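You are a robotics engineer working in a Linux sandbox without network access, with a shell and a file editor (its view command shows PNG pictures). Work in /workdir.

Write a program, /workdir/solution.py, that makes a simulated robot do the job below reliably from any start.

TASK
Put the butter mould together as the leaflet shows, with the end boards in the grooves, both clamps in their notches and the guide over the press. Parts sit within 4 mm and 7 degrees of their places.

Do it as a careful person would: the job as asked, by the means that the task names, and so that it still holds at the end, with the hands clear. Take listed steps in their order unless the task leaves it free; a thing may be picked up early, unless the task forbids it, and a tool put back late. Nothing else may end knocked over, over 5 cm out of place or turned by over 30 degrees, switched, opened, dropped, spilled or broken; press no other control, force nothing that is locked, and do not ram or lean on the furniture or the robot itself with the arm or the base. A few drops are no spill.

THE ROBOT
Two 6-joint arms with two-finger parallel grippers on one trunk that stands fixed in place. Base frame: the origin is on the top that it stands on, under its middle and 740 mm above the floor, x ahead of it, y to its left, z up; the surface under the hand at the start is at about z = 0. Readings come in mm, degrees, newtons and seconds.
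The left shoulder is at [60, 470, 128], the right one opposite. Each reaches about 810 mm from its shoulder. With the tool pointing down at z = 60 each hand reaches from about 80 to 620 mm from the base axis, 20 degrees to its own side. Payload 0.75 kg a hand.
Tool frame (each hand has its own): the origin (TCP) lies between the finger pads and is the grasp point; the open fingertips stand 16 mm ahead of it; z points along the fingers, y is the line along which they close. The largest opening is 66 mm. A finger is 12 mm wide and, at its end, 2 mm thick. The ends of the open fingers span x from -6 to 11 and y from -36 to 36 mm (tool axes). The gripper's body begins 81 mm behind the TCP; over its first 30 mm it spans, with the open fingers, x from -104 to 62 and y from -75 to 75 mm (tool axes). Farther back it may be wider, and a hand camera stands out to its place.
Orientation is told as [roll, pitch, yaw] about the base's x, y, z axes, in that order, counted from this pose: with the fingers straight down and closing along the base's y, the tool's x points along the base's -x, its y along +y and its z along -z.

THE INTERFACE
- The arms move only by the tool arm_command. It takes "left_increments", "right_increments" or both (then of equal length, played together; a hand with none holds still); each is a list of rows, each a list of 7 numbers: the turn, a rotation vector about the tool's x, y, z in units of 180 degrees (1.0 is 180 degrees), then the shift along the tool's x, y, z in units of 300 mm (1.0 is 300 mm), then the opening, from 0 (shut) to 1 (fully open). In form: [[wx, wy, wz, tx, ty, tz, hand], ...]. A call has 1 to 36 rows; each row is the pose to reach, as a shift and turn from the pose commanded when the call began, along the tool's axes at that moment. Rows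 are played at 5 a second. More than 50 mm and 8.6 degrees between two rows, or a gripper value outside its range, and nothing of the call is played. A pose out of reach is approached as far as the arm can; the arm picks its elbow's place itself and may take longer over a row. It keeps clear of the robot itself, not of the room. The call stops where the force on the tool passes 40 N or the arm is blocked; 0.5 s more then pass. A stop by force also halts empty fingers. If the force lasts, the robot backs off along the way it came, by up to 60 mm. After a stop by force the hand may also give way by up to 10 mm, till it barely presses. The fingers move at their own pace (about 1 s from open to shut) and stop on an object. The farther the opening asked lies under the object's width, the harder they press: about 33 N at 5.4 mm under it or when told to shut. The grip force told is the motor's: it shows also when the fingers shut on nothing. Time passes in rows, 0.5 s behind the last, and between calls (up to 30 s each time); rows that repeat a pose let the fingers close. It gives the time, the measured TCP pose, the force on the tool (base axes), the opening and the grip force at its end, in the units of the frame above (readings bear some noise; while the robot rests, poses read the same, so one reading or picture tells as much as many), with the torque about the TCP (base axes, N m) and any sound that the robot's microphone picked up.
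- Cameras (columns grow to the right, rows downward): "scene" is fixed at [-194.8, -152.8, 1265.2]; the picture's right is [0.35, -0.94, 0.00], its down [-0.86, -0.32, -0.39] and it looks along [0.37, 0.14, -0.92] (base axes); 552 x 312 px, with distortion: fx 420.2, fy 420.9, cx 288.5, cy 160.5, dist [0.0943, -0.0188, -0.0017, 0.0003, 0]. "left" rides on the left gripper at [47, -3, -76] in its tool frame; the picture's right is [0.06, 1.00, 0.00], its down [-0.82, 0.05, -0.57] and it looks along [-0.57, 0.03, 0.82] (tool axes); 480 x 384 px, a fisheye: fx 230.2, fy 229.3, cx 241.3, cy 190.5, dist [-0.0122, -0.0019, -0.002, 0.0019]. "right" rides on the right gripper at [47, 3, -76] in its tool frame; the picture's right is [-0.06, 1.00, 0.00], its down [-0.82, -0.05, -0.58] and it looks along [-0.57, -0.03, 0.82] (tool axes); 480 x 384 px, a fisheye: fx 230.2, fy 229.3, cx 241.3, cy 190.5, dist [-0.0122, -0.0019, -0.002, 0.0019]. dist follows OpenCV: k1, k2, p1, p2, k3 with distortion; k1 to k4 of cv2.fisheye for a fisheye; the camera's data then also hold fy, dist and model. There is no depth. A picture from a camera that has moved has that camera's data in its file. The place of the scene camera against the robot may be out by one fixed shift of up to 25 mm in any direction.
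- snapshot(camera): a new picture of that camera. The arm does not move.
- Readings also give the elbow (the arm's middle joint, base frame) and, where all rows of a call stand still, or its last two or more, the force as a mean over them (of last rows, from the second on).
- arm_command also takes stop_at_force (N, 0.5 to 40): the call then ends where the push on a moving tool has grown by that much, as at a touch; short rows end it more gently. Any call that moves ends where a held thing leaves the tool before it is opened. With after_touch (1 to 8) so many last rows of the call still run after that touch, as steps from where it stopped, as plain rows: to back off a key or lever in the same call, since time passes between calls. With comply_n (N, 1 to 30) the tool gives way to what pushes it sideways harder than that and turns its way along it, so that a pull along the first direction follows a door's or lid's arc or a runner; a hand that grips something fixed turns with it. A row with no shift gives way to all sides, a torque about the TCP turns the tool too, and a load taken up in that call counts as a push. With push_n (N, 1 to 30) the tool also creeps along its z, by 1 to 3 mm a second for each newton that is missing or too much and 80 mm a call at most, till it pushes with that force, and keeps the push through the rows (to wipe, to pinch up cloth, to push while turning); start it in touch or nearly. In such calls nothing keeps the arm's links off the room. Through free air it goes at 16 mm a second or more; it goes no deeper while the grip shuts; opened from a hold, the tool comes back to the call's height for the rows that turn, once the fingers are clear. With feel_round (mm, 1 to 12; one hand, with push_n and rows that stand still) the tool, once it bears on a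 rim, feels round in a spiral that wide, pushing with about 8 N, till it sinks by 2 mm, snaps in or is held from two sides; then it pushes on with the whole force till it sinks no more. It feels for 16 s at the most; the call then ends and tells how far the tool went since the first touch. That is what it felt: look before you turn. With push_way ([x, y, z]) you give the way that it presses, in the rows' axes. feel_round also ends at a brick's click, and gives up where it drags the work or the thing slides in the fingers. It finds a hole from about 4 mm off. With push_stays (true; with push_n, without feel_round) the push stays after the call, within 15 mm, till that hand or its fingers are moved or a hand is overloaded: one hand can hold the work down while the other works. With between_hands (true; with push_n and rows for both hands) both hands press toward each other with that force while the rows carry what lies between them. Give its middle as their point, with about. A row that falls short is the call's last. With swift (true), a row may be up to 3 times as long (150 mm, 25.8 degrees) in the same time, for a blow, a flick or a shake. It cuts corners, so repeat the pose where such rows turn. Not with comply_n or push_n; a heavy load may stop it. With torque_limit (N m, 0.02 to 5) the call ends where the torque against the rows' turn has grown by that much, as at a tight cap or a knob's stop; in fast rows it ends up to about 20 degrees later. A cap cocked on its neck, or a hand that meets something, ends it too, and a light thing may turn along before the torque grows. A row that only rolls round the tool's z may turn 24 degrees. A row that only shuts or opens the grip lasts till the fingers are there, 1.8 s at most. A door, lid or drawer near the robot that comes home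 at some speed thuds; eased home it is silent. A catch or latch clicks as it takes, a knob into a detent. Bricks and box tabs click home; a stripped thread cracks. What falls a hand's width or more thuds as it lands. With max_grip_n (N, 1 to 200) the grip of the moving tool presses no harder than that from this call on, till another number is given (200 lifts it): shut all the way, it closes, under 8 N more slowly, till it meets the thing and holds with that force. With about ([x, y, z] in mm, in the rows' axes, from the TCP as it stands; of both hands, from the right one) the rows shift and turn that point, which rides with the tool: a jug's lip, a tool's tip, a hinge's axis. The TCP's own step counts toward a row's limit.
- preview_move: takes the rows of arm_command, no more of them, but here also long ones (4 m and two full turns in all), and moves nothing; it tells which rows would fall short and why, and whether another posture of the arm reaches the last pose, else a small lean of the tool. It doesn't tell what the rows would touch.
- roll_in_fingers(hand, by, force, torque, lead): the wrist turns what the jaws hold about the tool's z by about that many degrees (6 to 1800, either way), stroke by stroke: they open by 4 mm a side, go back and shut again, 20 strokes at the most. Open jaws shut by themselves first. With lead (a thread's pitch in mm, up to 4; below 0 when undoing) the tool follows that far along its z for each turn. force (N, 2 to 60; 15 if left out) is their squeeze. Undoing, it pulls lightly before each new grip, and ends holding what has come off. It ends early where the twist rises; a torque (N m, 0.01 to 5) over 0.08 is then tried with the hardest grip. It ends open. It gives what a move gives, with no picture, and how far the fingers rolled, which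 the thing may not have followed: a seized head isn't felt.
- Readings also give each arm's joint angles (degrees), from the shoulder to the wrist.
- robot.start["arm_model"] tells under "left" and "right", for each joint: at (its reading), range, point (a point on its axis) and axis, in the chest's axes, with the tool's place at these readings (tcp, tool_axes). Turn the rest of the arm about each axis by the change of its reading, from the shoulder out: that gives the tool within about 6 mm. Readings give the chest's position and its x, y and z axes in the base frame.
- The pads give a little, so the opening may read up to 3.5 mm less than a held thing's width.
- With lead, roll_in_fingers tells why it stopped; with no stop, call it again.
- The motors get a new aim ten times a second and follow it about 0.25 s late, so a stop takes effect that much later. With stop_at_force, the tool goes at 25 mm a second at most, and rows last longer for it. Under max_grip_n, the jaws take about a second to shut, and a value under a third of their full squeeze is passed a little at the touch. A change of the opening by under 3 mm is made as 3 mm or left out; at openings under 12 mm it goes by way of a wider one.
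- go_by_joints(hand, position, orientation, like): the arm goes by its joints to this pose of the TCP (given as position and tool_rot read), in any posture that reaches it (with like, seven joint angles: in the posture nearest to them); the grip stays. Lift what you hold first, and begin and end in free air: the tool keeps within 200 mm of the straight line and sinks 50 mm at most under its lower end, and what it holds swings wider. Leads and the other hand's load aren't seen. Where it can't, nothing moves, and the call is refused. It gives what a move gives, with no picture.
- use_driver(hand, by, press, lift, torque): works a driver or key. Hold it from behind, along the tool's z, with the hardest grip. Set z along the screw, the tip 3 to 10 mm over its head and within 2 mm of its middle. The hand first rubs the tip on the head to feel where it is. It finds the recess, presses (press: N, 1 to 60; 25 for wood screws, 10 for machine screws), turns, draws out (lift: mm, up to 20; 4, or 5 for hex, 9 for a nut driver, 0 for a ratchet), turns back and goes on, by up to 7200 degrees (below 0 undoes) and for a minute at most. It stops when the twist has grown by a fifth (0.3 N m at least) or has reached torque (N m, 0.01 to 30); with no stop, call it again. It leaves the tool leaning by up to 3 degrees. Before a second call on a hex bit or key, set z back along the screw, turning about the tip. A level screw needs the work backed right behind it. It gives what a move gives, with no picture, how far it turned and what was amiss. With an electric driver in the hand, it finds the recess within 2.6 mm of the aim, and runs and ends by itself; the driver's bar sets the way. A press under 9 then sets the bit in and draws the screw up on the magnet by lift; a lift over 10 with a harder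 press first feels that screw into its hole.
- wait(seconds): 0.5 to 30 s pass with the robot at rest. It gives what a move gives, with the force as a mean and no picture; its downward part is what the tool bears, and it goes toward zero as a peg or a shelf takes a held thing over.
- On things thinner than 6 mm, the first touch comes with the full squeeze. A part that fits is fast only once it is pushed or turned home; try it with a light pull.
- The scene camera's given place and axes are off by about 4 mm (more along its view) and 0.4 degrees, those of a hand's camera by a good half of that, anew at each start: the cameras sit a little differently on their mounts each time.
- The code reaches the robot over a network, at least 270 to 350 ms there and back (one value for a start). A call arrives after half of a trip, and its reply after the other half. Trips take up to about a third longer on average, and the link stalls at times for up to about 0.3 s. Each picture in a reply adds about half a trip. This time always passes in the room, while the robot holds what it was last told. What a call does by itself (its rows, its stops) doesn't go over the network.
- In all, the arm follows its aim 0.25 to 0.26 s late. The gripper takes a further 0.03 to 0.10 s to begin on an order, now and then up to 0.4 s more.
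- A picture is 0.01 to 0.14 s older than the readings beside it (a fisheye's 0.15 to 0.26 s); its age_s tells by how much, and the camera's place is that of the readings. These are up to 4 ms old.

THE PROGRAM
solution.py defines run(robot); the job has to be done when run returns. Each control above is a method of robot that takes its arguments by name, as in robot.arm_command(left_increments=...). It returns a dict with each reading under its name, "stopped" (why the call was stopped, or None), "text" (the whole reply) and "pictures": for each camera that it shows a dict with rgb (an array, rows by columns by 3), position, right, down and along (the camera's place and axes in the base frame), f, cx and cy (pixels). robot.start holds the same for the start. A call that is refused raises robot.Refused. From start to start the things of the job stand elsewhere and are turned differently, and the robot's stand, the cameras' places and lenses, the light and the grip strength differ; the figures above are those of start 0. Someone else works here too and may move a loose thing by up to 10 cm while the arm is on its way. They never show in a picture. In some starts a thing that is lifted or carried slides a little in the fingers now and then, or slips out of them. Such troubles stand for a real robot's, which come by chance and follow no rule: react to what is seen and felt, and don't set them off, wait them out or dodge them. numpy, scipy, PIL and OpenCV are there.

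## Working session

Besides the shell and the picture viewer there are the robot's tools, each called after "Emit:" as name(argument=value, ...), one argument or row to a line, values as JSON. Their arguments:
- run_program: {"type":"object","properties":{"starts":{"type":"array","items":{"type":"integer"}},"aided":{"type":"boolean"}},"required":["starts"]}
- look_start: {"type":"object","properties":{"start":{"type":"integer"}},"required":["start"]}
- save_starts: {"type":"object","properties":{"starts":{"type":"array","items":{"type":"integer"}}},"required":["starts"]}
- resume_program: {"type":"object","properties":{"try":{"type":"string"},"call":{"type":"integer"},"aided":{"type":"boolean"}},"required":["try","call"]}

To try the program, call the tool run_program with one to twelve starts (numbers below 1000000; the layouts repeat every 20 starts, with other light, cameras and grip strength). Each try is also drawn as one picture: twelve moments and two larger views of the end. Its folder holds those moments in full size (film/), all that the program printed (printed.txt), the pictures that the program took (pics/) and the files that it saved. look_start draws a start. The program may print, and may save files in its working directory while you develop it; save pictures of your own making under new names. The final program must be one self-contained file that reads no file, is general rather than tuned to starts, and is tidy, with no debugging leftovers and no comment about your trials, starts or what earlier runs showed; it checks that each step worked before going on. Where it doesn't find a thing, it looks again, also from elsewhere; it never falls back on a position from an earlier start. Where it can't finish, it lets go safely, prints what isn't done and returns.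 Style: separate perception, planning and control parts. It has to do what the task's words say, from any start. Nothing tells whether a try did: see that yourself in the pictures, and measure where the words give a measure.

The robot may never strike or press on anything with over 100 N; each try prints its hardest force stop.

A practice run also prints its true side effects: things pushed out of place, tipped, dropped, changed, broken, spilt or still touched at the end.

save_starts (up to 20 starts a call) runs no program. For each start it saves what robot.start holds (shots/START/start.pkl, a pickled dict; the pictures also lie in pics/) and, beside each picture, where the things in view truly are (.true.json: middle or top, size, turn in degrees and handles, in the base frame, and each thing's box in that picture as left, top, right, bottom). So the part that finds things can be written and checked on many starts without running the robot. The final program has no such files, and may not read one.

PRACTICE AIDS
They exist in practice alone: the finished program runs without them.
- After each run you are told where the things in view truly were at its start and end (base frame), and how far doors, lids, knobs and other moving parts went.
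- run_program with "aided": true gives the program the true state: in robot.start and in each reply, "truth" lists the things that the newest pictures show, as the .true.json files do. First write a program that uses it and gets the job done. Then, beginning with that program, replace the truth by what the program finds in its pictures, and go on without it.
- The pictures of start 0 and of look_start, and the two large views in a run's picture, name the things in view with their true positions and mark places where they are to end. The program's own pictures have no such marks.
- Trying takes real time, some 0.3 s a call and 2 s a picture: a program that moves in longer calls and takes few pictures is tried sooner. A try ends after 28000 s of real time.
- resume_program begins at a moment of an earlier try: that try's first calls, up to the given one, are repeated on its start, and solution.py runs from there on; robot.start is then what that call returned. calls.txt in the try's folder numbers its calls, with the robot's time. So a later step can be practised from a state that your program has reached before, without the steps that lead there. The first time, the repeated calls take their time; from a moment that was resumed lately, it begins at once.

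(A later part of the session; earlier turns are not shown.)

```bash
cd /workdir; cat src/p5_eyes.py src/p6_arm.py
```

```text
# ======================================================================================
# Perception: finding the things by their colours and keeping track of them
# ======================================================================================

ON_ITS_SIDE = turn("x", 90)


def resting_poses(kind):
    """The ways a thing may stand or lie on z = 0, each with the turn after which it looks the same."""
    shape = SHAPES[kind]
    poses = [(np.eye(4), 360 if kind == "side" else 180)]
    if kind == "clamp":
        poses.append((shift(0, shape.middle[2], shape.high[1]) @ ON_ITS_SIDE, 360))
    return poses


def colour_evidence(camera, bodies, material):
    """For every pixel: how much likelier it shows this material than what is expected there (-1 to 1)."""
    step = 2 if camera.fisheye else 1
    seen = tones(camera.rgb[::step, ::step])
    pixels = step * np.indices(seen.shape[:2])[::-1].reshape(2, -1).T
    rays, eye = camera.rays(pixels), camera.frame[:3, 3]
    depth, _, expected = cast(bodies, eye, rays)
    spots = (eye + depth[:, None] * rays)[:, :2]
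    usable = camera.usable[::step, ::step].ravel() > 0
    inside = usable & ((spots > WORK_AREA[0]) & (spots < WORK_AREA[1])).all(1)
    if inside.sum() < 200:
        return np.zeros(camera.usable.shape, np.float32)
    palette, flat = PALETTE, seen.reshape(-1, 3)
    errors = (flat - palette[expected])[inside]
    flat = flat - np.median(errors[errors[:, 0] >= np.median(errors[:, 0])], axis=0)

    def misfit(tone):
        allowed = [0.38, 0.03, 0.045] + [0.0, 0.25, 0.25] * np.abs(tone - palette[MATERIALS.index("table")])
        return np.minimum((((flat - tone + [0.2, 0.0, 0.0]) / allowed) ** 2).sum(1), 10.0)

    evidence = np.clip((misfit(palette[expected]) - misfit(palette[MATERIALS.index(material)])) / 5, -1, 1) * usable
    evidence = cv2.GaussianBlur(evidence.reshape(seen.shape[:2]).astype(np.float32), (0, 0), 0.8)
    return cv2.resize(evidence, camera.usable.shape[::-1], interpolation=cv2.INTER_LINEAR)


def likely_places(camera, bodies, kind, area, count=4):
    """The places where most of a thing's colour shows, as (share from -1 to 1, frame), the best first."""
    shape = SHAPES[kind]
    evidence = colour_evidence(camera, bodies, "felt" if kind == "mat" else MATERIALS[shape.material[0]])
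    step = 12.0 if kind == "mat" else 6.0
    spots = np.stack(np.meshgrid(*(np.arange(low, high, step) for low, high in area.T), [0.0]), -1).reshape(-1, 3)
    for mat in (body for body in bodies if body.kind == "mat"):
        spots[:, 2] = MAT_TOP * (np.abs(apply(inverse(mat.frame), spots)[:, :2]) < MAT_HALF).all(1)
    if kind != "mat":
        near = cv2.dilate(evidence, np.ones((9, 9), np.uint8) if not camera.fisheye else np.ones((31, 31), np.uint8))
        spots = spots[camera.sample(camera.project(spots + (0, 0, shape.middle[2] / 2))[None], near)[0] > 0.3]
    if not len(spots):
        return []
    skin = shape.skin[np.random.default_rng(0).permutation(len(shape.skin))[:150 if kind == "mat" else 70]]
    frames, scores = [], []
    for rest, period in resting_poses(kind):
        for yaw in range(-24, 25, 3) if kind == "mat" else range(0, period, 10):
            frames.append(turn("z", yaw) @ rest)
            scores.append(camera.sample(camera.project(spots[:, None] + apply(frames[-1], skin)), evidence).mean(1))
    scores, places = np.array(scores), []
    for flat in np.argsort(-scores, axis=None)[:600]:
        turned, spot = np.unravel_index(flat, scores.shape)
        frame = pose(spots[spot]) @ frames[turned]
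        own = apply(frame, skin)
        if any(np.linalg.norm(own.mean(0) - apply(other, skin).mean(0)) < 20 and abs(lean(frame) - lean(other)) < 45
               and abs(wrap(heading(frame) - heading(other), 360 if lean(frame) > 45 or kind == "side" else 180)) < 25
               for _, other in places):
            continue
        if all(body.shape.gap(apply(inverse(body.frame), own)) > -5 for body in bodies if body.kind != "mat"):
            places.append((float(scores[turned, spot]), frame))
            if len(places) == count:
                break
    return places


def find_lens(camera, told_lens):
    """A hand camera's true pose in the tool's frame, from where the open fingers show in its picture."""
    camera.frame, fingers = told_lens, Body("fingers", np.eye(4))
    for roots in finger_points(FULL_OPENING, FINGER.skin[np.abs(FINGER.skin[:, 2] + 44) < 8]):
        camera.hide(roots, 12)
    fit = Fit(camera, told_lens[:3, 3], [fingers], block_diag(spread(2.2, 0.15), spread(0.02, 0.005)), [fingers])
    return camera.frame if fit.quality("fingers") > 0.5 else told_lens


class Eyes:
    """Takes pictures and keeps the belief in step with them."""

    MATCHED = 0.55                                 # the share of edge points that confirms a place
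    SURE = 0.8                                     # with this share no other place is looked for
    SURPRISE = 2.5                                 # the merit by which a less likely story has to be better
    ENOUGH = 25                                    # so many edge points must show to judge by

    def __init__(self, robot, belief):
        self.robot, self.belief = robot, belief
        self.firm = set()                          # things confirmed by a hand's camera
        self.seated = {}                           # for each filled seat: the part in it
        self.last_told = {}
        self.last = {}

    def group(self, name):
        """The things that move with this one."""
        mould = ["base", *self.seated.values()]
        return mould if name in mould else [name]

    def picture(self, name, opening=None):
        camera = Camera(name, self.robot.snapshot(camera=name)["pictures"][name])
        if name in SIDES:
            self.prepare(camera, opening)
        self.belief.aim(camera)
        return camera

    def prepare(self, camera, opening):
        """Leave out the hand's own fingers, and allow for the way it has come since its last picture."""
        mount = self.belief.mounts[camera.name]
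        camera.frame, camera.jaws = mount.lens, (mount.lens, opening)
        for corners, _ in FINGER_PIECES:
            lines = np.linspace(corners[:, None], corners[None], 7).reshape(-1, 3)
            for points in finger_points(opening, lines):
                camera.hide(points, 4)
        mm, degrees = distance(self.last_told.get(camera.name, camera.told), camera.told)
        self.belief.fade(camera.name, 0.93 * math.exp(-mm / 150 - degrees / 60))
        self.last_told[camera.name] = camera.told

    def find_mat(self, camera):
        """Find the mat, with the boards in its racks, in a picture of the scene."""
        belief, saved = self.belief, self.belief.save()
        for _, frame in likely_places(camera, [], "mat", np.array([(180.0, -160.0), (470.0, 160.0)]), 3):
            belief.put("mat", frame, spread(0.1, 0.02))
            for kind, racks in (("side", SIDE_RACKS), ("end", END_RACKS)):
                for number, rack in enumerate(racks, 1):
                    belief.put(f"{kind} {number}", frame @ rack, spread((1.0, 0.4, 0.2), (0.2, 0.05, 0.3)))
            belief.loosen(list(belief.bodies), spread((16.0, 16.0, 0.1), (0.02, 0.02, 2.0)))
            if belief.observe(camera, list(belief.bodies)).quality("mat") > 0.4:
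                self.firm = set(belief.bodies)
                return True
            belief.restore(saved)
        return False

    def find(self, camera, name, around=None, radius=130.0):
        """Search a picture for a thing, everywhere or round a point. If it isn't found nothing changes."""
        belief, saved, best, kind = self.belief, self.belief.save(), (0.0, None), kind_of(name)
        group = self.group(name)
        riders = {part: inverse(belief[name].frame) @ belief[part].frame for part in group[1:]}
        area = WORK_AREA if around is None else np.clip(around[:2] + [[-radius], [radius]], *WORK_AREA)
        belief.aim(camera)
        for share, frame in likely_places(camera, belief.others(*group), kind, area):
            if share < 0.12:
                break
            belief.put(name, frame, spread(0.2, 0.1))
            for part, place in riders.items():
                belief.attach(part, frame @ place, name, spread(0.5, 0.3))
            belief.loosen(group, self.doubt_at_rest(name, 5.0, 5.0))
            fit = belief.observe(camera, group)
            merit = fit.quality(*group) ** 2 * (share + 0.3)
            if fit.quality(*group) > self.MATCHED and sum(fit.shown.values()) >= self.ENOUGH and merit > best[0]:
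                best = (merit, belief.save())
            belief.restore(saved)
        if best[1] is None:
            return False
        belief.restore(best[1])
        belief.loosen(group, self.doubt_at_rest(name, 2.0, 2.0))
        self.firm -= set(group)
        return True

    def doubt_at_rest(self, name, mm, degrees):
        """A thing on a level surface can only slide and turn; across the mat's edge it may also lean."""
        body = self.belief[name]
        beyond = (np.abs(apply(inverse(self.belief["mat"].frame) @ body.frame, body.shape.corners)[:, :2]) - MAT_HALF).max(1)
        if beyond.min() < 8 and beyond.max() > -8 and len(self.group(name)) == 1:
            return spread((mm, mm, 0.5 * mm), (0.5 * degrees, 0.5 * degrees, degrees))
        return spread((mm, mm, 0.06 * mm), (0.03 * degrees, 0.03 * degrees, degrees))

    def track(self, camera, wanted=None):
        """Update the belief from a hand's picture, above all about a wanted thing and about what is held.

        Returns, for each thing that should show well in it, whether it is where it is believed to be.
        """
        belief = self.belief
        belief.aim(camera)
        held = belief.held.get(camera.name, [None])[0]
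        for body in belief.others("mat"):
            belief.loosen([body.name], spread(0.1, 0.06))
        shown = {body.name: Outline(camera, body, belief.others(), 60).count for body in belief.others(held)}
        names = [name for name in shown if shown[name] >= 6]
        target = [name for name in self.group(wanted) if name in names]
        verdict = self._anchor(camera, [name for name in names if name in self.firm and name not in target])
        if held:
            tool = camera.frame @ inverse(belief.mounts[camera.name].lens)
            roll = 2.0 if kind_of(held) in ("press", "guide") else 0.1
            verdict.update(self._follow(camera, [held], [spread((0.3, 0.05, 0.3), (roll / 4, 0.3, 0.05), tool),
                                                         spread((4.0, 0.2, 5.0), (roll, 4.0, roll), tool)]))
        if target:
            moves = [self.doubt_at_rest(self.group(wanted)[0], mm, 0.7 * mm) for mm in (0.3, 3.0, 10.0)]
            verdict.update(self._follow(camera, target, moves))
        for name in names:
            if name not in self.firm and name not in target and shown[name] >= 40:
                verdict.update(self._follow(camera, [name], [self.doubt_at_rest(name, 1.5, 1.5)]))
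        belief.aim(camera)
        return verdict

    def _judge(self, fit, names):
        return {name: fit.quality(name) > self.MATCHED for name in names if fit.shown[name] >= self.ENOUGH}

    def _anchor(self, camera, names):
        """Fix the camera by the things that are known well, leaving out those that don't match."""
        belief, saved = self.belief, self.belief.save()
        if not names:
            return {}
        fit = belief.observe(camera, names)
        verdict = self._judge(fit, names)
        if all(verdict.values()):
            return verdict
        best = (0.0, saved)
        good = [name for name in names if verdict.get(name, True)]
        for subset, widened in ((good, False), (names, True), (["mat"], True)):
            belief.restore(saved)
            if widened:
                belief.unsettle(camera.name, spread(6.0, 2.5))
            if subset and set(subset) <= set(names):
                fit = belief.observe(camera, subset)
                if fit.quality(*subset) > self.MATCHED and fit.merit - self.SURPRISE * widened > best[0]:
                    best = (fit.merit - self.SURPRISE * widened, belief.save())
                    verdict.update(self._judge(fit, subset))
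        belief.restore(best[1])
        return verdict

    def _follow(self, camera, names, moves):
        """Fit things that may have moved together, under each allowance for that, and keep the best fit."""
        belief, saved, fits = self.belief, self.belief.save(), []
        for rank, move in enumerate(moves):
            if rank < 2 or max(fit.quality(*names) for _, fit, _ in fits) < self.SURE:
                belief.loosen(self.group(names[0]), move)
                fit = belief.observe(camera, names)
                fits.append((fit.merit - self.SURPRISE * rank, fit, belief.save()))
                belief.restore(saved)
        _, fit, fitted = max(fits, key=lambda each: each[0])
        self.last[names[0]] = " ".join("%.0f:%.2f" % (m, f.quality(*names)) for m, f, _ in fits)
        if sum(fit.shown.values()) < self.ENOUGH:
            return {}
        if fit.quality(*names) < self.MATCHED:
            return {name: False for name in names}
        belief.restore(fitted)
        if sum(fit.shown.values()) > 2 * self.ENOUGH:
            self.firm.update(names)
        return {names[0]: True, **self._judge(fit, names)}

    # ---- what the hands do to the things

    def grab(self, side, name, tool, hold):
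        """The fingers have shut on a thing, drawing it to their middle."""
        belief = self.belief
        grip = inverse(tool) @ belief[name].frame
        belief.held[side] = (name, inverse(belief.mounts[side].lens) @ shift(y=-(grip @ hold)[1, 3]) @ grip)
        roll = 1.5 if kind_of(name) in ("press", "guide") else 0.4
        belief.put(name, belief[name].frame, spread((1.0, 0.8, 1.0), (roll, 1.0, 0.8), tool))

    def release(self, side, tool):
        """The fingers have let go of their thing, which stays about where it was."""
        belief = self.belief
        name, grip = belief.held.pop(side)
        belief.put(name, tool @ belief.mounts[side].lens @ grip, spread(2.0, 2.0))
        self.firm.discard(name)

    def lose(self, side):
        """A thing has slipped out of the fingers and may be anywhere."""
        name, _ = self.belief.held.pop(side)
        self.firm.discard(name)
        del self.belief.bodies[name]

    def seat(self, name, seat, frame):
        """A part has gone into its seat, and from now on moves with the mould."""
        self.belief.attach(name, frame, "base", spread((0.6, 0.6, 0.25), (0.4, 0.15, 0.4), frame))
        self.seated[seat] = name
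        self.firm.add(name)

    def disturb(self):
        """Allow that a touch has shifted the mould, and the parts within their play."""
        mould = self.group("base")
        self.belief.loosen(mould, spread((1.0, 1.0, 0.2), (0.15, 0.15, 0.6)))
        for part in mould[1:]:
            self.belief.loosen([part], spread((0.3, 0.3, 0.05), 0.12))
# ======================================================================================
# Control: moving a soft arm
# ======================================================================================

class Trouble(Exception):
    """A step didn't work out; what is said tells why."""


def read_pose(reply, side):
    rotation = Rotation.from_euler("xyz", reply[side + "_tool_rot"], degrees=True).as_matrix()
    return pose(reply[side + "_position"], rotation) @ DOWN


class Arm:
    """Moves one arm to true poses.

    A joint stops short of its command by its friction, so the command leads in the way the joint is
    going. What is still missing after a move through free air is added to the next commands.
    """

    FRICTION = np.array([0.18, 0.75, 0.2, 0.1, 0.15, 0.18])
    SMALLEST = np.array([0.07, 0.3, 0.12, 0.12, 0.12, 0.12])

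    def __init__(self, robot, side, mount):
        self.robot, self.side, self.mount = robot, side, mount
        self.opening, self.lead, self.sag = FULL_OPENING, np.zeros(6), np.zeros(6)
        self._read(robot.start)
        self.command = tool_pose(side, self.joints)

    @property
    def tool(self):
        return self.mount.tool(self.joints)

    def _read(self, reply):
        self.joints = joint_angles(self.side, read_pose(reply, self.side))
        self.width = reply[self.side + "_grip_width"]

    def _play(self, poses):
        """Command the poses, one a row. If the robot ends the call early, its command is where it stands."""
        for first in range(0, len(poses), 36):
            steps = [inverse(self.command) @ each for each in poses[first:first + 36]]
            rows = [[*Rotation.from_matrix(step[:3, :3]).as_rotvec() / np.pi, *step[:3, 3] / 300,
                     self.opening / FULL_OPENING] for step in steps]
            try:
                reply = self.robot.arm_command(**{self.side + "_increments": np.array(rows).tolist()})
            except self.robot.Refused as refusal:
                raise Trouble(f"the {self.side} arm refused to move: {refusal}") from refusal
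            self._read(reply)
            self.command = poses[first:first + 36][-1]
            if reply["stopped"] or "out of reach" in reply["text"]:
                self.command, self.lead = tool_pose(self.side, self.joints - self.sag), np.zeros(6)
                raise Trouble(f"the {self.side} arm was stopped: {reply['stopped'] or 'out of reach'}")

    def follow(self, path, touching=False):
        """Pass through joint positions, a row for each."""
        poses, previous = [], self.joints
        moving = np.abs(np.array(path) - self.joints).max(0) > self.SMALLEST
        for joints in path:
            change = np.where(moving, joints - previous, 0.0)
            self.lead = np.clip(self.lead + change / 0.08, -1.0, 1.0)
            if touching:
                self.lead[1] = 1.0
            last, goal = poses[-1] if poses else self.command, tool_pose(self.side, joints + self.lead * self.FRICTION - self.sag)
            mm, degrees = distance(last, goal)
            poses += between(last, goal, int(max(mm / 48, degrees / 8.3)) + 1)
            previous = joints
        far = np.abs(path[-1] - self.joints).max() > 3.0
        self._play(poses + poses[-1:])
        if not touching:
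            self.sag = np.clip(self.sag + (0.8 if far else 0.5) * (self.joints - path[-1]), -3.0, 3.0)

    def line(self, start, goal, step):
        """Joint positions along a straight way between two tool poses."""
        mm, degrees = distance(start, goal)
        return [self.mount.joints(each) for each in between(start, goal, int(max(mm / step, 5 * degrees / step)) + 1)]

    def move(self, goal, step=8.0, touching=False):
        """Go straight to a tool pose, at so many mm a row."""
        path = self.line(self.tool, goal, step)
        if min(map(slack, path)) < min(-4.0, slack(self.joints) - 0.5):
            raise Trouble(f"the {self.side} arm can't reach there")
        self.follow(path, touching)

    def drag(self, goal):
        """Go to a tool pose against friction, aiming beyond it by what the arm stays behind."""
        aim = goal
        for _ in range(3):
            self.move(aim, 5.0, touching=True)
            behind = twist_between(self.tool, goal) * (1, 1, 0, 0, 0, 1)
            if np.linalg.norm(behind * (1, 1, 1, 90, 90, 90)) < 3.0:
                break
            aim = nudged(aim, 0.8 * np.clip(behind, -np.array([15, 15, 0, 0, 0, 0.08]), (15, 15, 0, 0, 0, 0.08)))

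    def wiggle(self, tool, axes, size):
        """Go to and fro about a tool pose, along and across the level axes of a frame."""
        ways = [(1, 0), (1, 0), (0, 0), (-1, 0), (-1, 0), (0, 0), (0, 1), (0, 1), (0, 0), (0, -1), (0, -1), (0, 0)]
        self.follow([self.mount.joints(pose(size * axes[:3, :2] @ way) @ tool) for way in ways], touching=True)

    def raised(self, tool, height):
        """The tool pose that much higher, drawn in toward the shoulder as far as the arm needs."""
        inward = unit((shoulder(self.side) - tool[:3, 3]) * (1, 1, 0))
        for way in range(0, 200, 4):
            higher = pose(way * inward + (0, 0, height)) @ tool
            joints = self.mount.joints(higher)
            if joints[2] > 26 and joints[4] < 121:
                break
        return higher

    def travel(self, goal, cruise, step=40.0):
        """Go to a tool pose by way of a height: up, across by the joints, and down."""
        ends = []
        for tool in (self.tool, goal):
            rise = max(cruise - tool[2, 3], 0.0)
            ends.append([self.mount.joints(self.raised(tool, rise * k / 6) if k and rise else tool) for k in range(7)])
        corners = np.array([self.joints] + ends[0][1:] + ends[1][::-1])
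        speeds = np.array([9.0, 9.0, 9.0, 6.0, 6.0, 5.2])
        length = np.concatenate([[0.0], np.cumsum(np.linalg.norm(np.diff(corners, axis=0) * speeds, axis=1) + 1e-6)])
        count = int(length[-1] / step) + 3
        pace = np.minimum(np.minimum(np.arange(count) + 1.0, count - np.arange(count)), 3.0)
        way = np.cumsum(pace) / pace.sum() * length[-1]
        self.follow(list(np.array([np.interp(way, length, column) for column in corners.T]).T))

    def relax(self):
        """Stop pressing on whatever the tool touches."""
        self.lead = np.zeros(6)
        goal = tool_pose(self.side, self.joints - self.sag)
        self._play(between(self.command, goal, int(distance(self.command, goal)[0] / 10) + 1))

    def set_opening(self, opening):
        """Open or shut the fingers, and wait till they are there."""
        rows = 2 + int(abs(opening - self.width) / 13)
        self.opening = opening
        self._play([self.command] * rows)
```

```bash
cd /workdir; cat src/p7_plan.py src/p9_job.py
```

```text
# ======================================================================================
# Planning: where the parts belong, how to take them, and where the base should stand
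# ======================================================================================

@dataclass(frozen=True)
class Handling:
    """How a kind of part is pinched and put in."""

    width: float                                   # between the fingers
    tips: float                                    # height of the fingertips in the part's frame
    angles: tuple                                  # turns about z of the closing line, from the y axis
    gates: tuple                                   # heights over its seat for which it is lined up anew
    play: tuple                                    # how exactly it has to arrive, along and across
    offsets: tuple = (0.0,)                        # places of the pinch along the part


HANDLING = {"side": Handling(14.0, 52.0, (0, 180), (9.0,), (1.0, 0.8)),
            "end": Handling(10.0, 45.0, (0, 180), (65.0, 45.0), (0.8, 0.7), (0.0, -7.0, 7.0, -13.0, 13.0)),
            "clamp": Handling(14.0, 29.0, (0, 180), (28.0, 8.0), (1.2, 0.7)),
            "press": Handling(28.0, 76.0, tuple(range(0, 360, 15)), (65.0,), (0.8, 0.8)),
            "guide": Handling(48.0, 15.0, tuple(a + b for a in (0, 180) for b in range(-45, 46, 15)), (35.0, 12.0), (1.0, 1.0))}

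SEATS = {"side -y": shift(0, -SLOT_Y, SLOT_FLOOR), "side +y": shift(0, SLOT_Y, SLOT_FLOOR) @ turn("z", 180),
         "end -x": shift(-GROOVE_X, 0, BASE_TOP) @ turn("z", 90), "end +x": shift(GROOVE_X, 0, BASE_TOP) @ turn("z", 90),
         "clamp -x": shift(-NOTCH_X, 0, SLOT_FLOOR + NOTCH_FLOOR - CLAMP_LEG) @ turn("z", 90),
         "clamp +x": shift(NOTCH_X, 0, SLOT_FLOOR + NOTCH_FLOOR - CLAMP_LEG) @ turn("z", 90),
         "press": shift(0, 0, BASE_TOP), "guide": shift(0, 0, SLOT_FLOOR + SIDE_TOP - GUIDE_LEG) @ turn("z", 90)}
HOVER, LIFT = 18.0, 32.0                           # heights for looking before putting in, and after taking
RELEASE = 11.0                                     # by so much the fingers open to let go


def half_turns(kind):
    """The turns that leave a part looking the same."""
    return [np.eye(4)] if kind == "side" else [np.eye(4), turn("z", 180)]


def seat_error(belief, name, seat):
    """(mm, degrees) between a part and a seat of the base."""
    body = belief[name]
    middle, place = pose(body.shape.middle), belief["base"].frame @ SEATS[seat]
    return min((distance(body.frame @ middle, place @ half @ middle) for half in half_turns(body.kind)),
               key=lambda error: error[1])


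def seat_frame(belief, seat, seated):
    """Where a part belongs, going by where the parts that take it truly stand."""
    base, frame = belief["base"].frame, SEATS[seat]
    if kind_of(seat) == "side":
        return base @ shift(y=0.2 * np.sign(frame[1, 3])) @ frame

    def top(other, x=0.0):
        body = belief[seated[other]]
        return apply(inverse(base) @ body.frame, (x, 0, body.shape.high[2]))

    near, far = top("side -y", frame[0, 3]), top("side +y", -frame[0, 3])
    middle, yaw = (near + far) / 2, math.degrees(math.atan2(near[0] - far[0], far[1] - near[1]))
    if seat == "press":
        middle[0], yaw = (top("end -x")[0] + top("end +x")[0]) / 2, yaw / 2
    if seat == "guide":
        middle, yaw = (middle * (0, 1, 0) + top("press") * (2, 1, 0)) / 2, 0.0
    return base @ shift(middle[0], middle[1], frame[2, 3]) @ turn("z", yaw) @ pose(rotation=frame[:3, :3])


def pinch(tips, angle, tilt):
    """The tool's pose with its fingertips at a point, turned about z and tilted about the closing line."""
    return pose(tips) @ turn("z", angle) @ turn("y", tilt) @ DOWN @ shift(z=-FINGERTIP)


def clearance(belief, points, *ignored):
    """The least distance of points from the things, the table, the robot's pole and the leaflet."""
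    gaps = [body.shape.gap(apply(inverse(body.frame), points)) for body in belief.others(*ignored)]
    ahead = apply(inverse(belief["mat"].frame), points)[:, 0]
    return min(gaps + [points[:, 2].min(), np.hypot(points[:, 0], points[:, 1]).min() - 50,
                       (175 + 0.6 * points[:, 2] - ahead).min()])


def rack_clearance(belief, points):
    return RACKS.gap(apply(inverse(belief["mat"].frame), points * (1, 1, 0) + (0, 0, MAT_TOP + 6)))


def hand_clearance(belief, tool, opening, *ignored):
    """The room round the fingers; the palm has to keep farther off."""
    fingers = clearance(belief, apply(tool, np.vstack(finger_points(opening))), *ignored)
    return min(fingers, clearance(belief, apply(tool, PALM.skin)) - 8.0)


def strain(arm, tools):
    """What it costs an arm to take these poses; infinite if it can't."""
    joints = [arm.mount.joints(tool) for tool in tools]
    least = min(map(slack, joints))
    return np.inf if least < 4.0 else 40.0 / (least - 2.0) + 0.01 * max(abs(q[5]) for q in joints)


@dataclass(frozen=True)
class Grasp:
    arm: Arm
    hold: np.ndarray                               # the tool's pose in the part's frame
    width: float
    opening: float


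def fitting_opening(belief, name, hold, width):
    """The widest opening with which the fingers can come down round a part; None if there is none."""
    tool, openings = belief[name].frame @ hold, [min(width + room, FULL_OPENING) for room in (40, 24, 16, 11)]
    gaps = [min(hand_clearance(belief, shift(z=up) @ tool, opening, name) for up in (0, 14, 28)) for opening in openings]
    best = int(np.argmax(np.minimum(gaps, 5.0)))
    return openings[best] if gaps[best] > 0.4 else None


def holds(kind):
    """The pinches of a standing part, each with what it costs."""
    handling = HANDLING[kind]
    for angle, tilt, offset in itertools.product(handling.angles, range(-42, 43, 6), handling.offsets):
        hold = pinch((offset, 0, handling.tips + 4 * abs(math.sin(math.radians(tilt)))), angle, tilt)
        cost = (tilt / 12) ** 2 + abs(wrap(angle, 180)) / 45 + abs(offset) / 12
        if kind == "end":                          # its lean shows only if the camera sees its narrow face
            cost += max(0.0, SHAPES[kind].high[0] + 20 - abs(apply(hold, LENS)[0])) / 4
        yield hold, cost


def plan_grasp(belief, arms, name, goals):
    """The easiest way to take a standing part and put it at one of the goals, each (label, frame).

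    Returns the grasp, the goal's label and the half turn to put the part in with; None if there is no way.
    """
    body, handling, options = belief[name], HANDLING[kind_of(name)], []
    for arm, (hold, cost) in itertools.product(arms, holds(body.kind)):
        cost += strain(arm, [shift(z=up) @ body.frame @ hold for up in (0, LIFT + 15)]) / 2
        if cost < np.inf:
            for (label, frame), half in itertools.product(goals, half_turns(body.kind)):
                putting = strain(arm, [frame @ shift(z=up) @ half @ hold for up in (0, handling.gates[0] + HOVER)])
                options.append((cost + putting, arm, hold, label, half, frame @ half @ hold))
    for cost, arm, hold, label, half, tool in sorted(options, key=lambda option: option[0])[:150]:
        if cost < np.inf and hand_clearance(belief, tool, handling.width + RELEASE, name) > 0.0:
            opening = fitting_opening(belief, name, hold, handling.width)
            if opening:
                return Grasp(arm, hold, handling.width, opening), label, half
    return None


def free_place(belief, arm, name, hold, keep_clear=()):
    """The nearest roomy place on the mat where an arm can stand what it holds; None if there is none."""
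    body, mat = belief[name], belief["mat"].frame
    taken = [Body("base", frame) for frame in (belief["base"].frame, *keep_clear)]
    raised = body.shape.skin * (1, 1, 0) + (0, 0, 8)
    places = [mat @ shift(x, y, MAT_TOP) @ turn("z", yaw) for x in range(-130, 131, 20) for y in range(-250, 251, 20)
              for yaw in range(0, 360, 30)]
    places.sort(key=lambda frame: np.dot(distance(body.frame, frame), (1.0, 0.6)))
    for margin in (30.0, 20.0, 10.0):
        for frame in places:
            if (np.abs(apply(inverse(mat) @ frame, body.shape.corners)[:, :2]) > MAT_HALF - 5).any():
                continue
            points = apply(frame, raised)
            if (min(other.shape.gap(apply(inverse(other.frame), points), 60.0) for other in taken) >= 1.5 * margin
                    and min(clearance(belief, points + (0, 0, 12), name, "mat"), rack_clearance(belief, points)) >= margin
                    and strain(arm, [shift(z=up) @ frame @ hold for up in (0, 50)]) < 6.0
                    and hand_clearance(belief, frame @ hold, HANDLING[body.kind].width + 24, name, "mat") >= margin / 2):
                return frame
    return None


def plan_handover(belief, arms, name):
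    """How to stand up a clamp that lies on its side: one hand lifts it by the bar and offers it to the other.

    Returns the first hand's grasp, the frame in which the clamp is offered and the second hand's grasp.
    """
    body, bar, options = belief[name], (CLAMP_LEG + SHAPES["clamp"].high[2]) / 2, []
    flip = turn("z", 0 if body.frame[2, 1] > 0 else 180)
    for giver, taker in itertools.permutations(arms):
        offers = [shift(x, 0, 215) @ turn("z", yaw + (180 if giver.side == "right" else 0)) @ turn("x", 45)
                  for x in (280, 340) for yaw in (0, -25, 25)]
        for along, angle, tilt in itertools.product((-27, 27), (0, 180), (0, -12, 12, -24, 24)):
            hold = shift(along, -4.0 + abs(tilt) / 12, bar) @ turn("x", -90) @ pinch((0, 0, 0), angle, tilt)
            lifting = strain(giver, [shift(z=up) @ body.frame @ flip @ hold for up in (0, LIFT + 15)])
            for offer, other_angle in itertools.product(offers if lifting < np.inf else (), (0, 180)):
                other = pinch((-along, 0, CLAMP_LEG + 4), other_angle, 0)
                cost = strain(giver, [offer @ hold]) + strain(taker, [offer @ shift(z=up) @ other for up in (0, 50)])
                options.append((lifting + cost + (tilt / 12) ** 2, giver, hold, offer, taker, other))
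    for cost, giver, hold, offer, taker, other in sorted(options, key=lambda option: option[0])[:200]:
        opening = fitting_opening(belief, name, flip @ hold, 18.0) if cost < np.inf else None
        if opening:
            return Grasp(giver, flip @ hold, 18.0, opening), offer @ flip, Grasp(taker, flip @ other, 14.0, 46.0)
    return None


def workable(belief, arms, base, seats, tilts):
    """Whether the base would stand firm there, with every seat in reach of the arm on its parts' side."""
    loads = apply(inverse(belief["mat"].frame) @ base, [(x, y, 0) for x in (-68, 68) for y in (-44, 44)])
    if (np.abs(loads[:, :2]) > MAT_HALF).any():
        return False
    for seat in seats:
        handling = HANDLING[kind_of(seat)]
        hover = base @ SEATS[seat] @ shift(z=handling.gates[0] + HOVER)
        arm = arms["left" if kind_of(seat) in ("side", "press") else "right"]
        angles = (0,) if len(handling.angles) == 2 else (0, -45, 45)
        if not any(arm.mount.joints(hover @ pinch((0, 0, handling.tips), angle, tilt))[2] > 31
                   for angle in angles for tilt in tilts):
            return False
    return True


def plan_base_move(belief, arms, ignored=()):
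    """The nearest workable place that the base can be slid to by its rim: (grasp, frame), or None."""
    start = belief["base"].frame
    level = shift(start[0, 3], start[1, 3], MAT_TOP) @ turn("z", heading(start))
    moves = itertools.product(range(-144, 145, 12), range(-144, 145, 12), range(-90, 91, 10))
    moves = sorted(moves, key=lambda move: math.hypot(move[0], move[1], 1.2 * move[2]))
    skin = SHAPES["base"].skin
    skin = skin[(np.abs(skin[:, :2]) > (104, 64)).any(1) & (skin[:, 2] > 8)]

    def room(frame):
        points = apply(frame, skin)
        return min(clearance(belief, points, "base", "mat", *ignored), rack_clearance(belief, points))

    for tilts, margin in (((0, -10, 10), 14.0), ((0, -20, 20), 6.0), ((0, -20, 20, -32, 32), 3.0)):
        for x, y, yaw in moves:
            goal = shift(x, y) @ level @ turn("z", yaw)
            if not (workable(belief, arms, shift(x=-6) @ goal, (), tilts) and workable(belief, arms, goal, SEATS, tilts)):
                continue
            if room(goal) < margin or min(map(room, between(level, goal, 8))) < min(4.0, room(level) - 0.5):
                continue
            grasp = rim_grasp(belief, arms, [start] + between(level, goal, 3), ignored)
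            if grasp:
                return grasp, goal
    return None


def rim_grasp(belief, arms, frames, ignored):
    """The easiest pinch of the base's rim, one finger in a slot, that can follow it through the frames."""
    options = []
    for arm, y, x, angle, tilt in itertools.product(arms.values(), (-59, 59), (0, -30, 30), (0, 180), (0, -12, 12)):
        hold = pinch((x, y, SLOT_FLOOR + 2.0 + abs(tilt) / 12), angle, tilt)
        tools = [frame @ hold for frame in frames]
        rolls = [arm.mount.joints(tool)[5] for tool in tools]
        if np.ptp(rolls) < 150:
            cost = strain(arm, tools + [shift(z=50) @ tools[0], shift(z=50) @ tools[-1]])
            options.append((cost + (tilt / 8) ** 2 + abs(x) / 20 + tools[0][0, 3] / 60, arm, hold, tools))
    for cost, arm, hold, tools in sorted(options, key=lambda option: option[0]):
        if cost < np.inf and all(hand_clearance(belief, tool, 30.0, "base", "mat", *ignored) > 6.0 for tool in tools):
            return Grasp(arm, hold, 18.0, 30.0)
    return None


def plan_clearing(belief, arms):
    """A loose part that keeps the base from a workable place, with the frames that the base would pass."""
    loose = [name for name in belief.bodies if kind_of(name) in ("clamp", "press", "guide")]
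    plan = plan_base_move(belief, arms, loose)
    if plan is None or not loose:
        return None
    way = between(belief["base"].frame, plan[1], 4)
    return min(loose, key=lambda name: min(SHAPES["base"].gap(apply(inverse(frame) @ belief[name].frame,
                                                                     belief[name].shape.skin)) for frame in way)), way


def viewpoint(arms, spot, range_, swing=0.0):
    """An arm and a tool pose from which the hand's camera looks at a spot; None if there is none."""
    options = []
    for arm, tilt, yaw in itertools.product(arms, range(0, -41, -10), (0, -30, 30)):
        away = spot - shoulder(arm.side)
        tool = pinch((0, 0, 0), math.degrees(math.atan2(away[1], away[0])) + swing + yaw, tilt)
        tool = pose(spot - apply(tool, LENS + range_ * np.array([-0.2, 0.0, 1.0]))) @ tool
        if tool[2, 3] > 140:
            options.append((strain(arm, [tool]) + (tilt / 20) ** 2 + abs(yaw) / 30 + np.linalg.norm(away) / 100, arm, tool))
    cost, arm, tool = min(options, key=lambda option: option[0], default=(np.inf, None, None))
    return (arm, tool) if cost < np.inf else None


# ======================================================================================
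# Planning: the job, step by step
# ======================================================================================

class Job:
    SETBACKS = 8                                   # after so many the program gives up

    def __init__(self, robot):
        self.hands = Hands(robot)
        self.belief, self.eyes, self.arms = self.hands.belief, self.hands.eyes, self.hands.arms

    def missing(self):
        return [seat for seat in SEATS if seat not in self.eyes.seated]

    def run(self):
        for _ in range(self.SETBACKS):
            try:
                self.free_hands()
                self.assemble()
                break
            except Trouble as trouble:
                print("Setback:", trouble)
        try:
            self.free_hands()
            for arm in self.arms.values():
                self.hands.park(arm)
        except Trouble as trouble:
            print("The hands can't be cleared:", trouble)
        print("Not in place: " + ", ".join(self.missing()) if self.missing() else "The mould is put together.")

    def assemble(self):
        if "mat" not in self.belief.bodies:
            self.survey()
        if not self.eyes.seated:
            self.settle_base()
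        while self.missing():
            self.fit_part(kind_of(self.missing()[0]))

    def free_hands(self):
        """After a setback: stand down what is still held, and lift the open fingers clear."""
        for arm in self.arms.values():
            name = self.hands.held_by(arm)
            if name and name != "base":
                arm.set_opening(0.0)
                if arm.width < HANDLING[kind_of(name)].width - 6.0:
                    self.eyes.lose(arm.side)
                else:
                    self.hands.put_down(arm)
            if arm.opening < FULL_OPENING or self.hands.held_by(arm):
                self.hands.let_go(arm)

    def survey(self):
        """Find the mat and whatever else the scene camera shows."""
        camera = self.hands.overview()
        if not self.eyes.find_mat(camera):
            raise Trouble("the mat can't be found")
        for name in NAMES:
            if name not in self.belief.bodies:
                self.eyes.find(camera, name)

    def locate(self, name):
        if name not in self.belief.bodies:
            self.hands.find_again(name)

    def settle_base(self):
        """See with both hands that the base stands firmly on the mat and in reach; if not, slide it there."""
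        belief, hands = self.belief, self.hands
        self.locate("base")
        for side in ("right", "left", None, None, None, None, None):
            arms = [self.arms[side]] if side else None
            seen = hands.inspect(belief["base"].middle + (30, 0, 0), 270.0, "base", arms=arms)
            if seen is not None and not seen.get("base"):
                hands.find_again("base")
            elif side != "right":
                if workable(belief, self.arms, belief["base"].frame, SEATS, (0, -18, 18)):
                    return
                self.move_base()
        raise Trouble("the base can't be brought to a good place")

    def move_base(self):
        """Slide the base to a workable place, or first take a part out of its way."""
        if plan_base_move(self.belief, self.arms):
            self.hands.slide_base(*self.hands.approach("base", lambda: plan_base_move(self.belief, self.arms)))
            return
        clearing = plan_clearing(self.belief, self.arms)
        if clearing is None:
            raise Trouble("there is no room to move the base")
        self.set_aside(*clearing)

    def set_aside(self, name, keep_clear=()):
        """Stand a part on a free place of the mat."""
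        belief, hands = self.belief, self.hands
        if lean(belief[name].frame) > 45:
            giving, offer, taking = hands.approach(name, lambda: plan_handover(belief, self.arms.values(), name))
            hands.lift(name, giving)
            hands.hand_over(name, giving, offer, taking)
        else:
            taking, _, _ = hands.approach(name, lambda: plan_grasp(belief, self.arms.values(), name, [(None, belief[name].frame)]))
            hands.lift(name, taking)
        hands.put_down(taking.arm, keep_clear)

    def fit_part(self, kind):
        """Take a part of this kind and put it into a free seat."""
        belief, hands, seated = self.belief, self.hands, self.eyes.seated
        names = [name for name in NAMES if kind_of(name) == kind and name not in seated.values()]
        for name in names:
            self.locate(name)
        seats = [seat for seat in self.missing() if kind_of(seat) == kind]

        def plan(part):
            goals = [(seat, seat_frame(belief, seat, seated)) for seat in seats]
            return plan_grasp(belief, self.arms.values(), part, goals) if lean(belief[part].frame) < 45 else None

        name = next((name for name in names if plan(name)), None)
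        if name is None:
            self.set_aside(names[0])
            return
        grasp, seat, half = hands.approach(name, lambda: plan(name))
        hands.lift(name, grasp)

        def place():
            return seat_frame(belief, seat, seated) @ half

        Insertion(hands, grasp.arm, place).run()
        hands.let_go(grasp.arm)
        self.eyes.seat(name, seat, place())
        grasp.arm.move(grasp.arm.raised(grasp.arm.tool, 15.0))
        hands.look(grasp.arm, "base")
        print(f"{name}: %.1f mm and %.1f degrees from its seat" % seat_error(belief, name, seat))


def run(robot):
    Job(robot).run()
```

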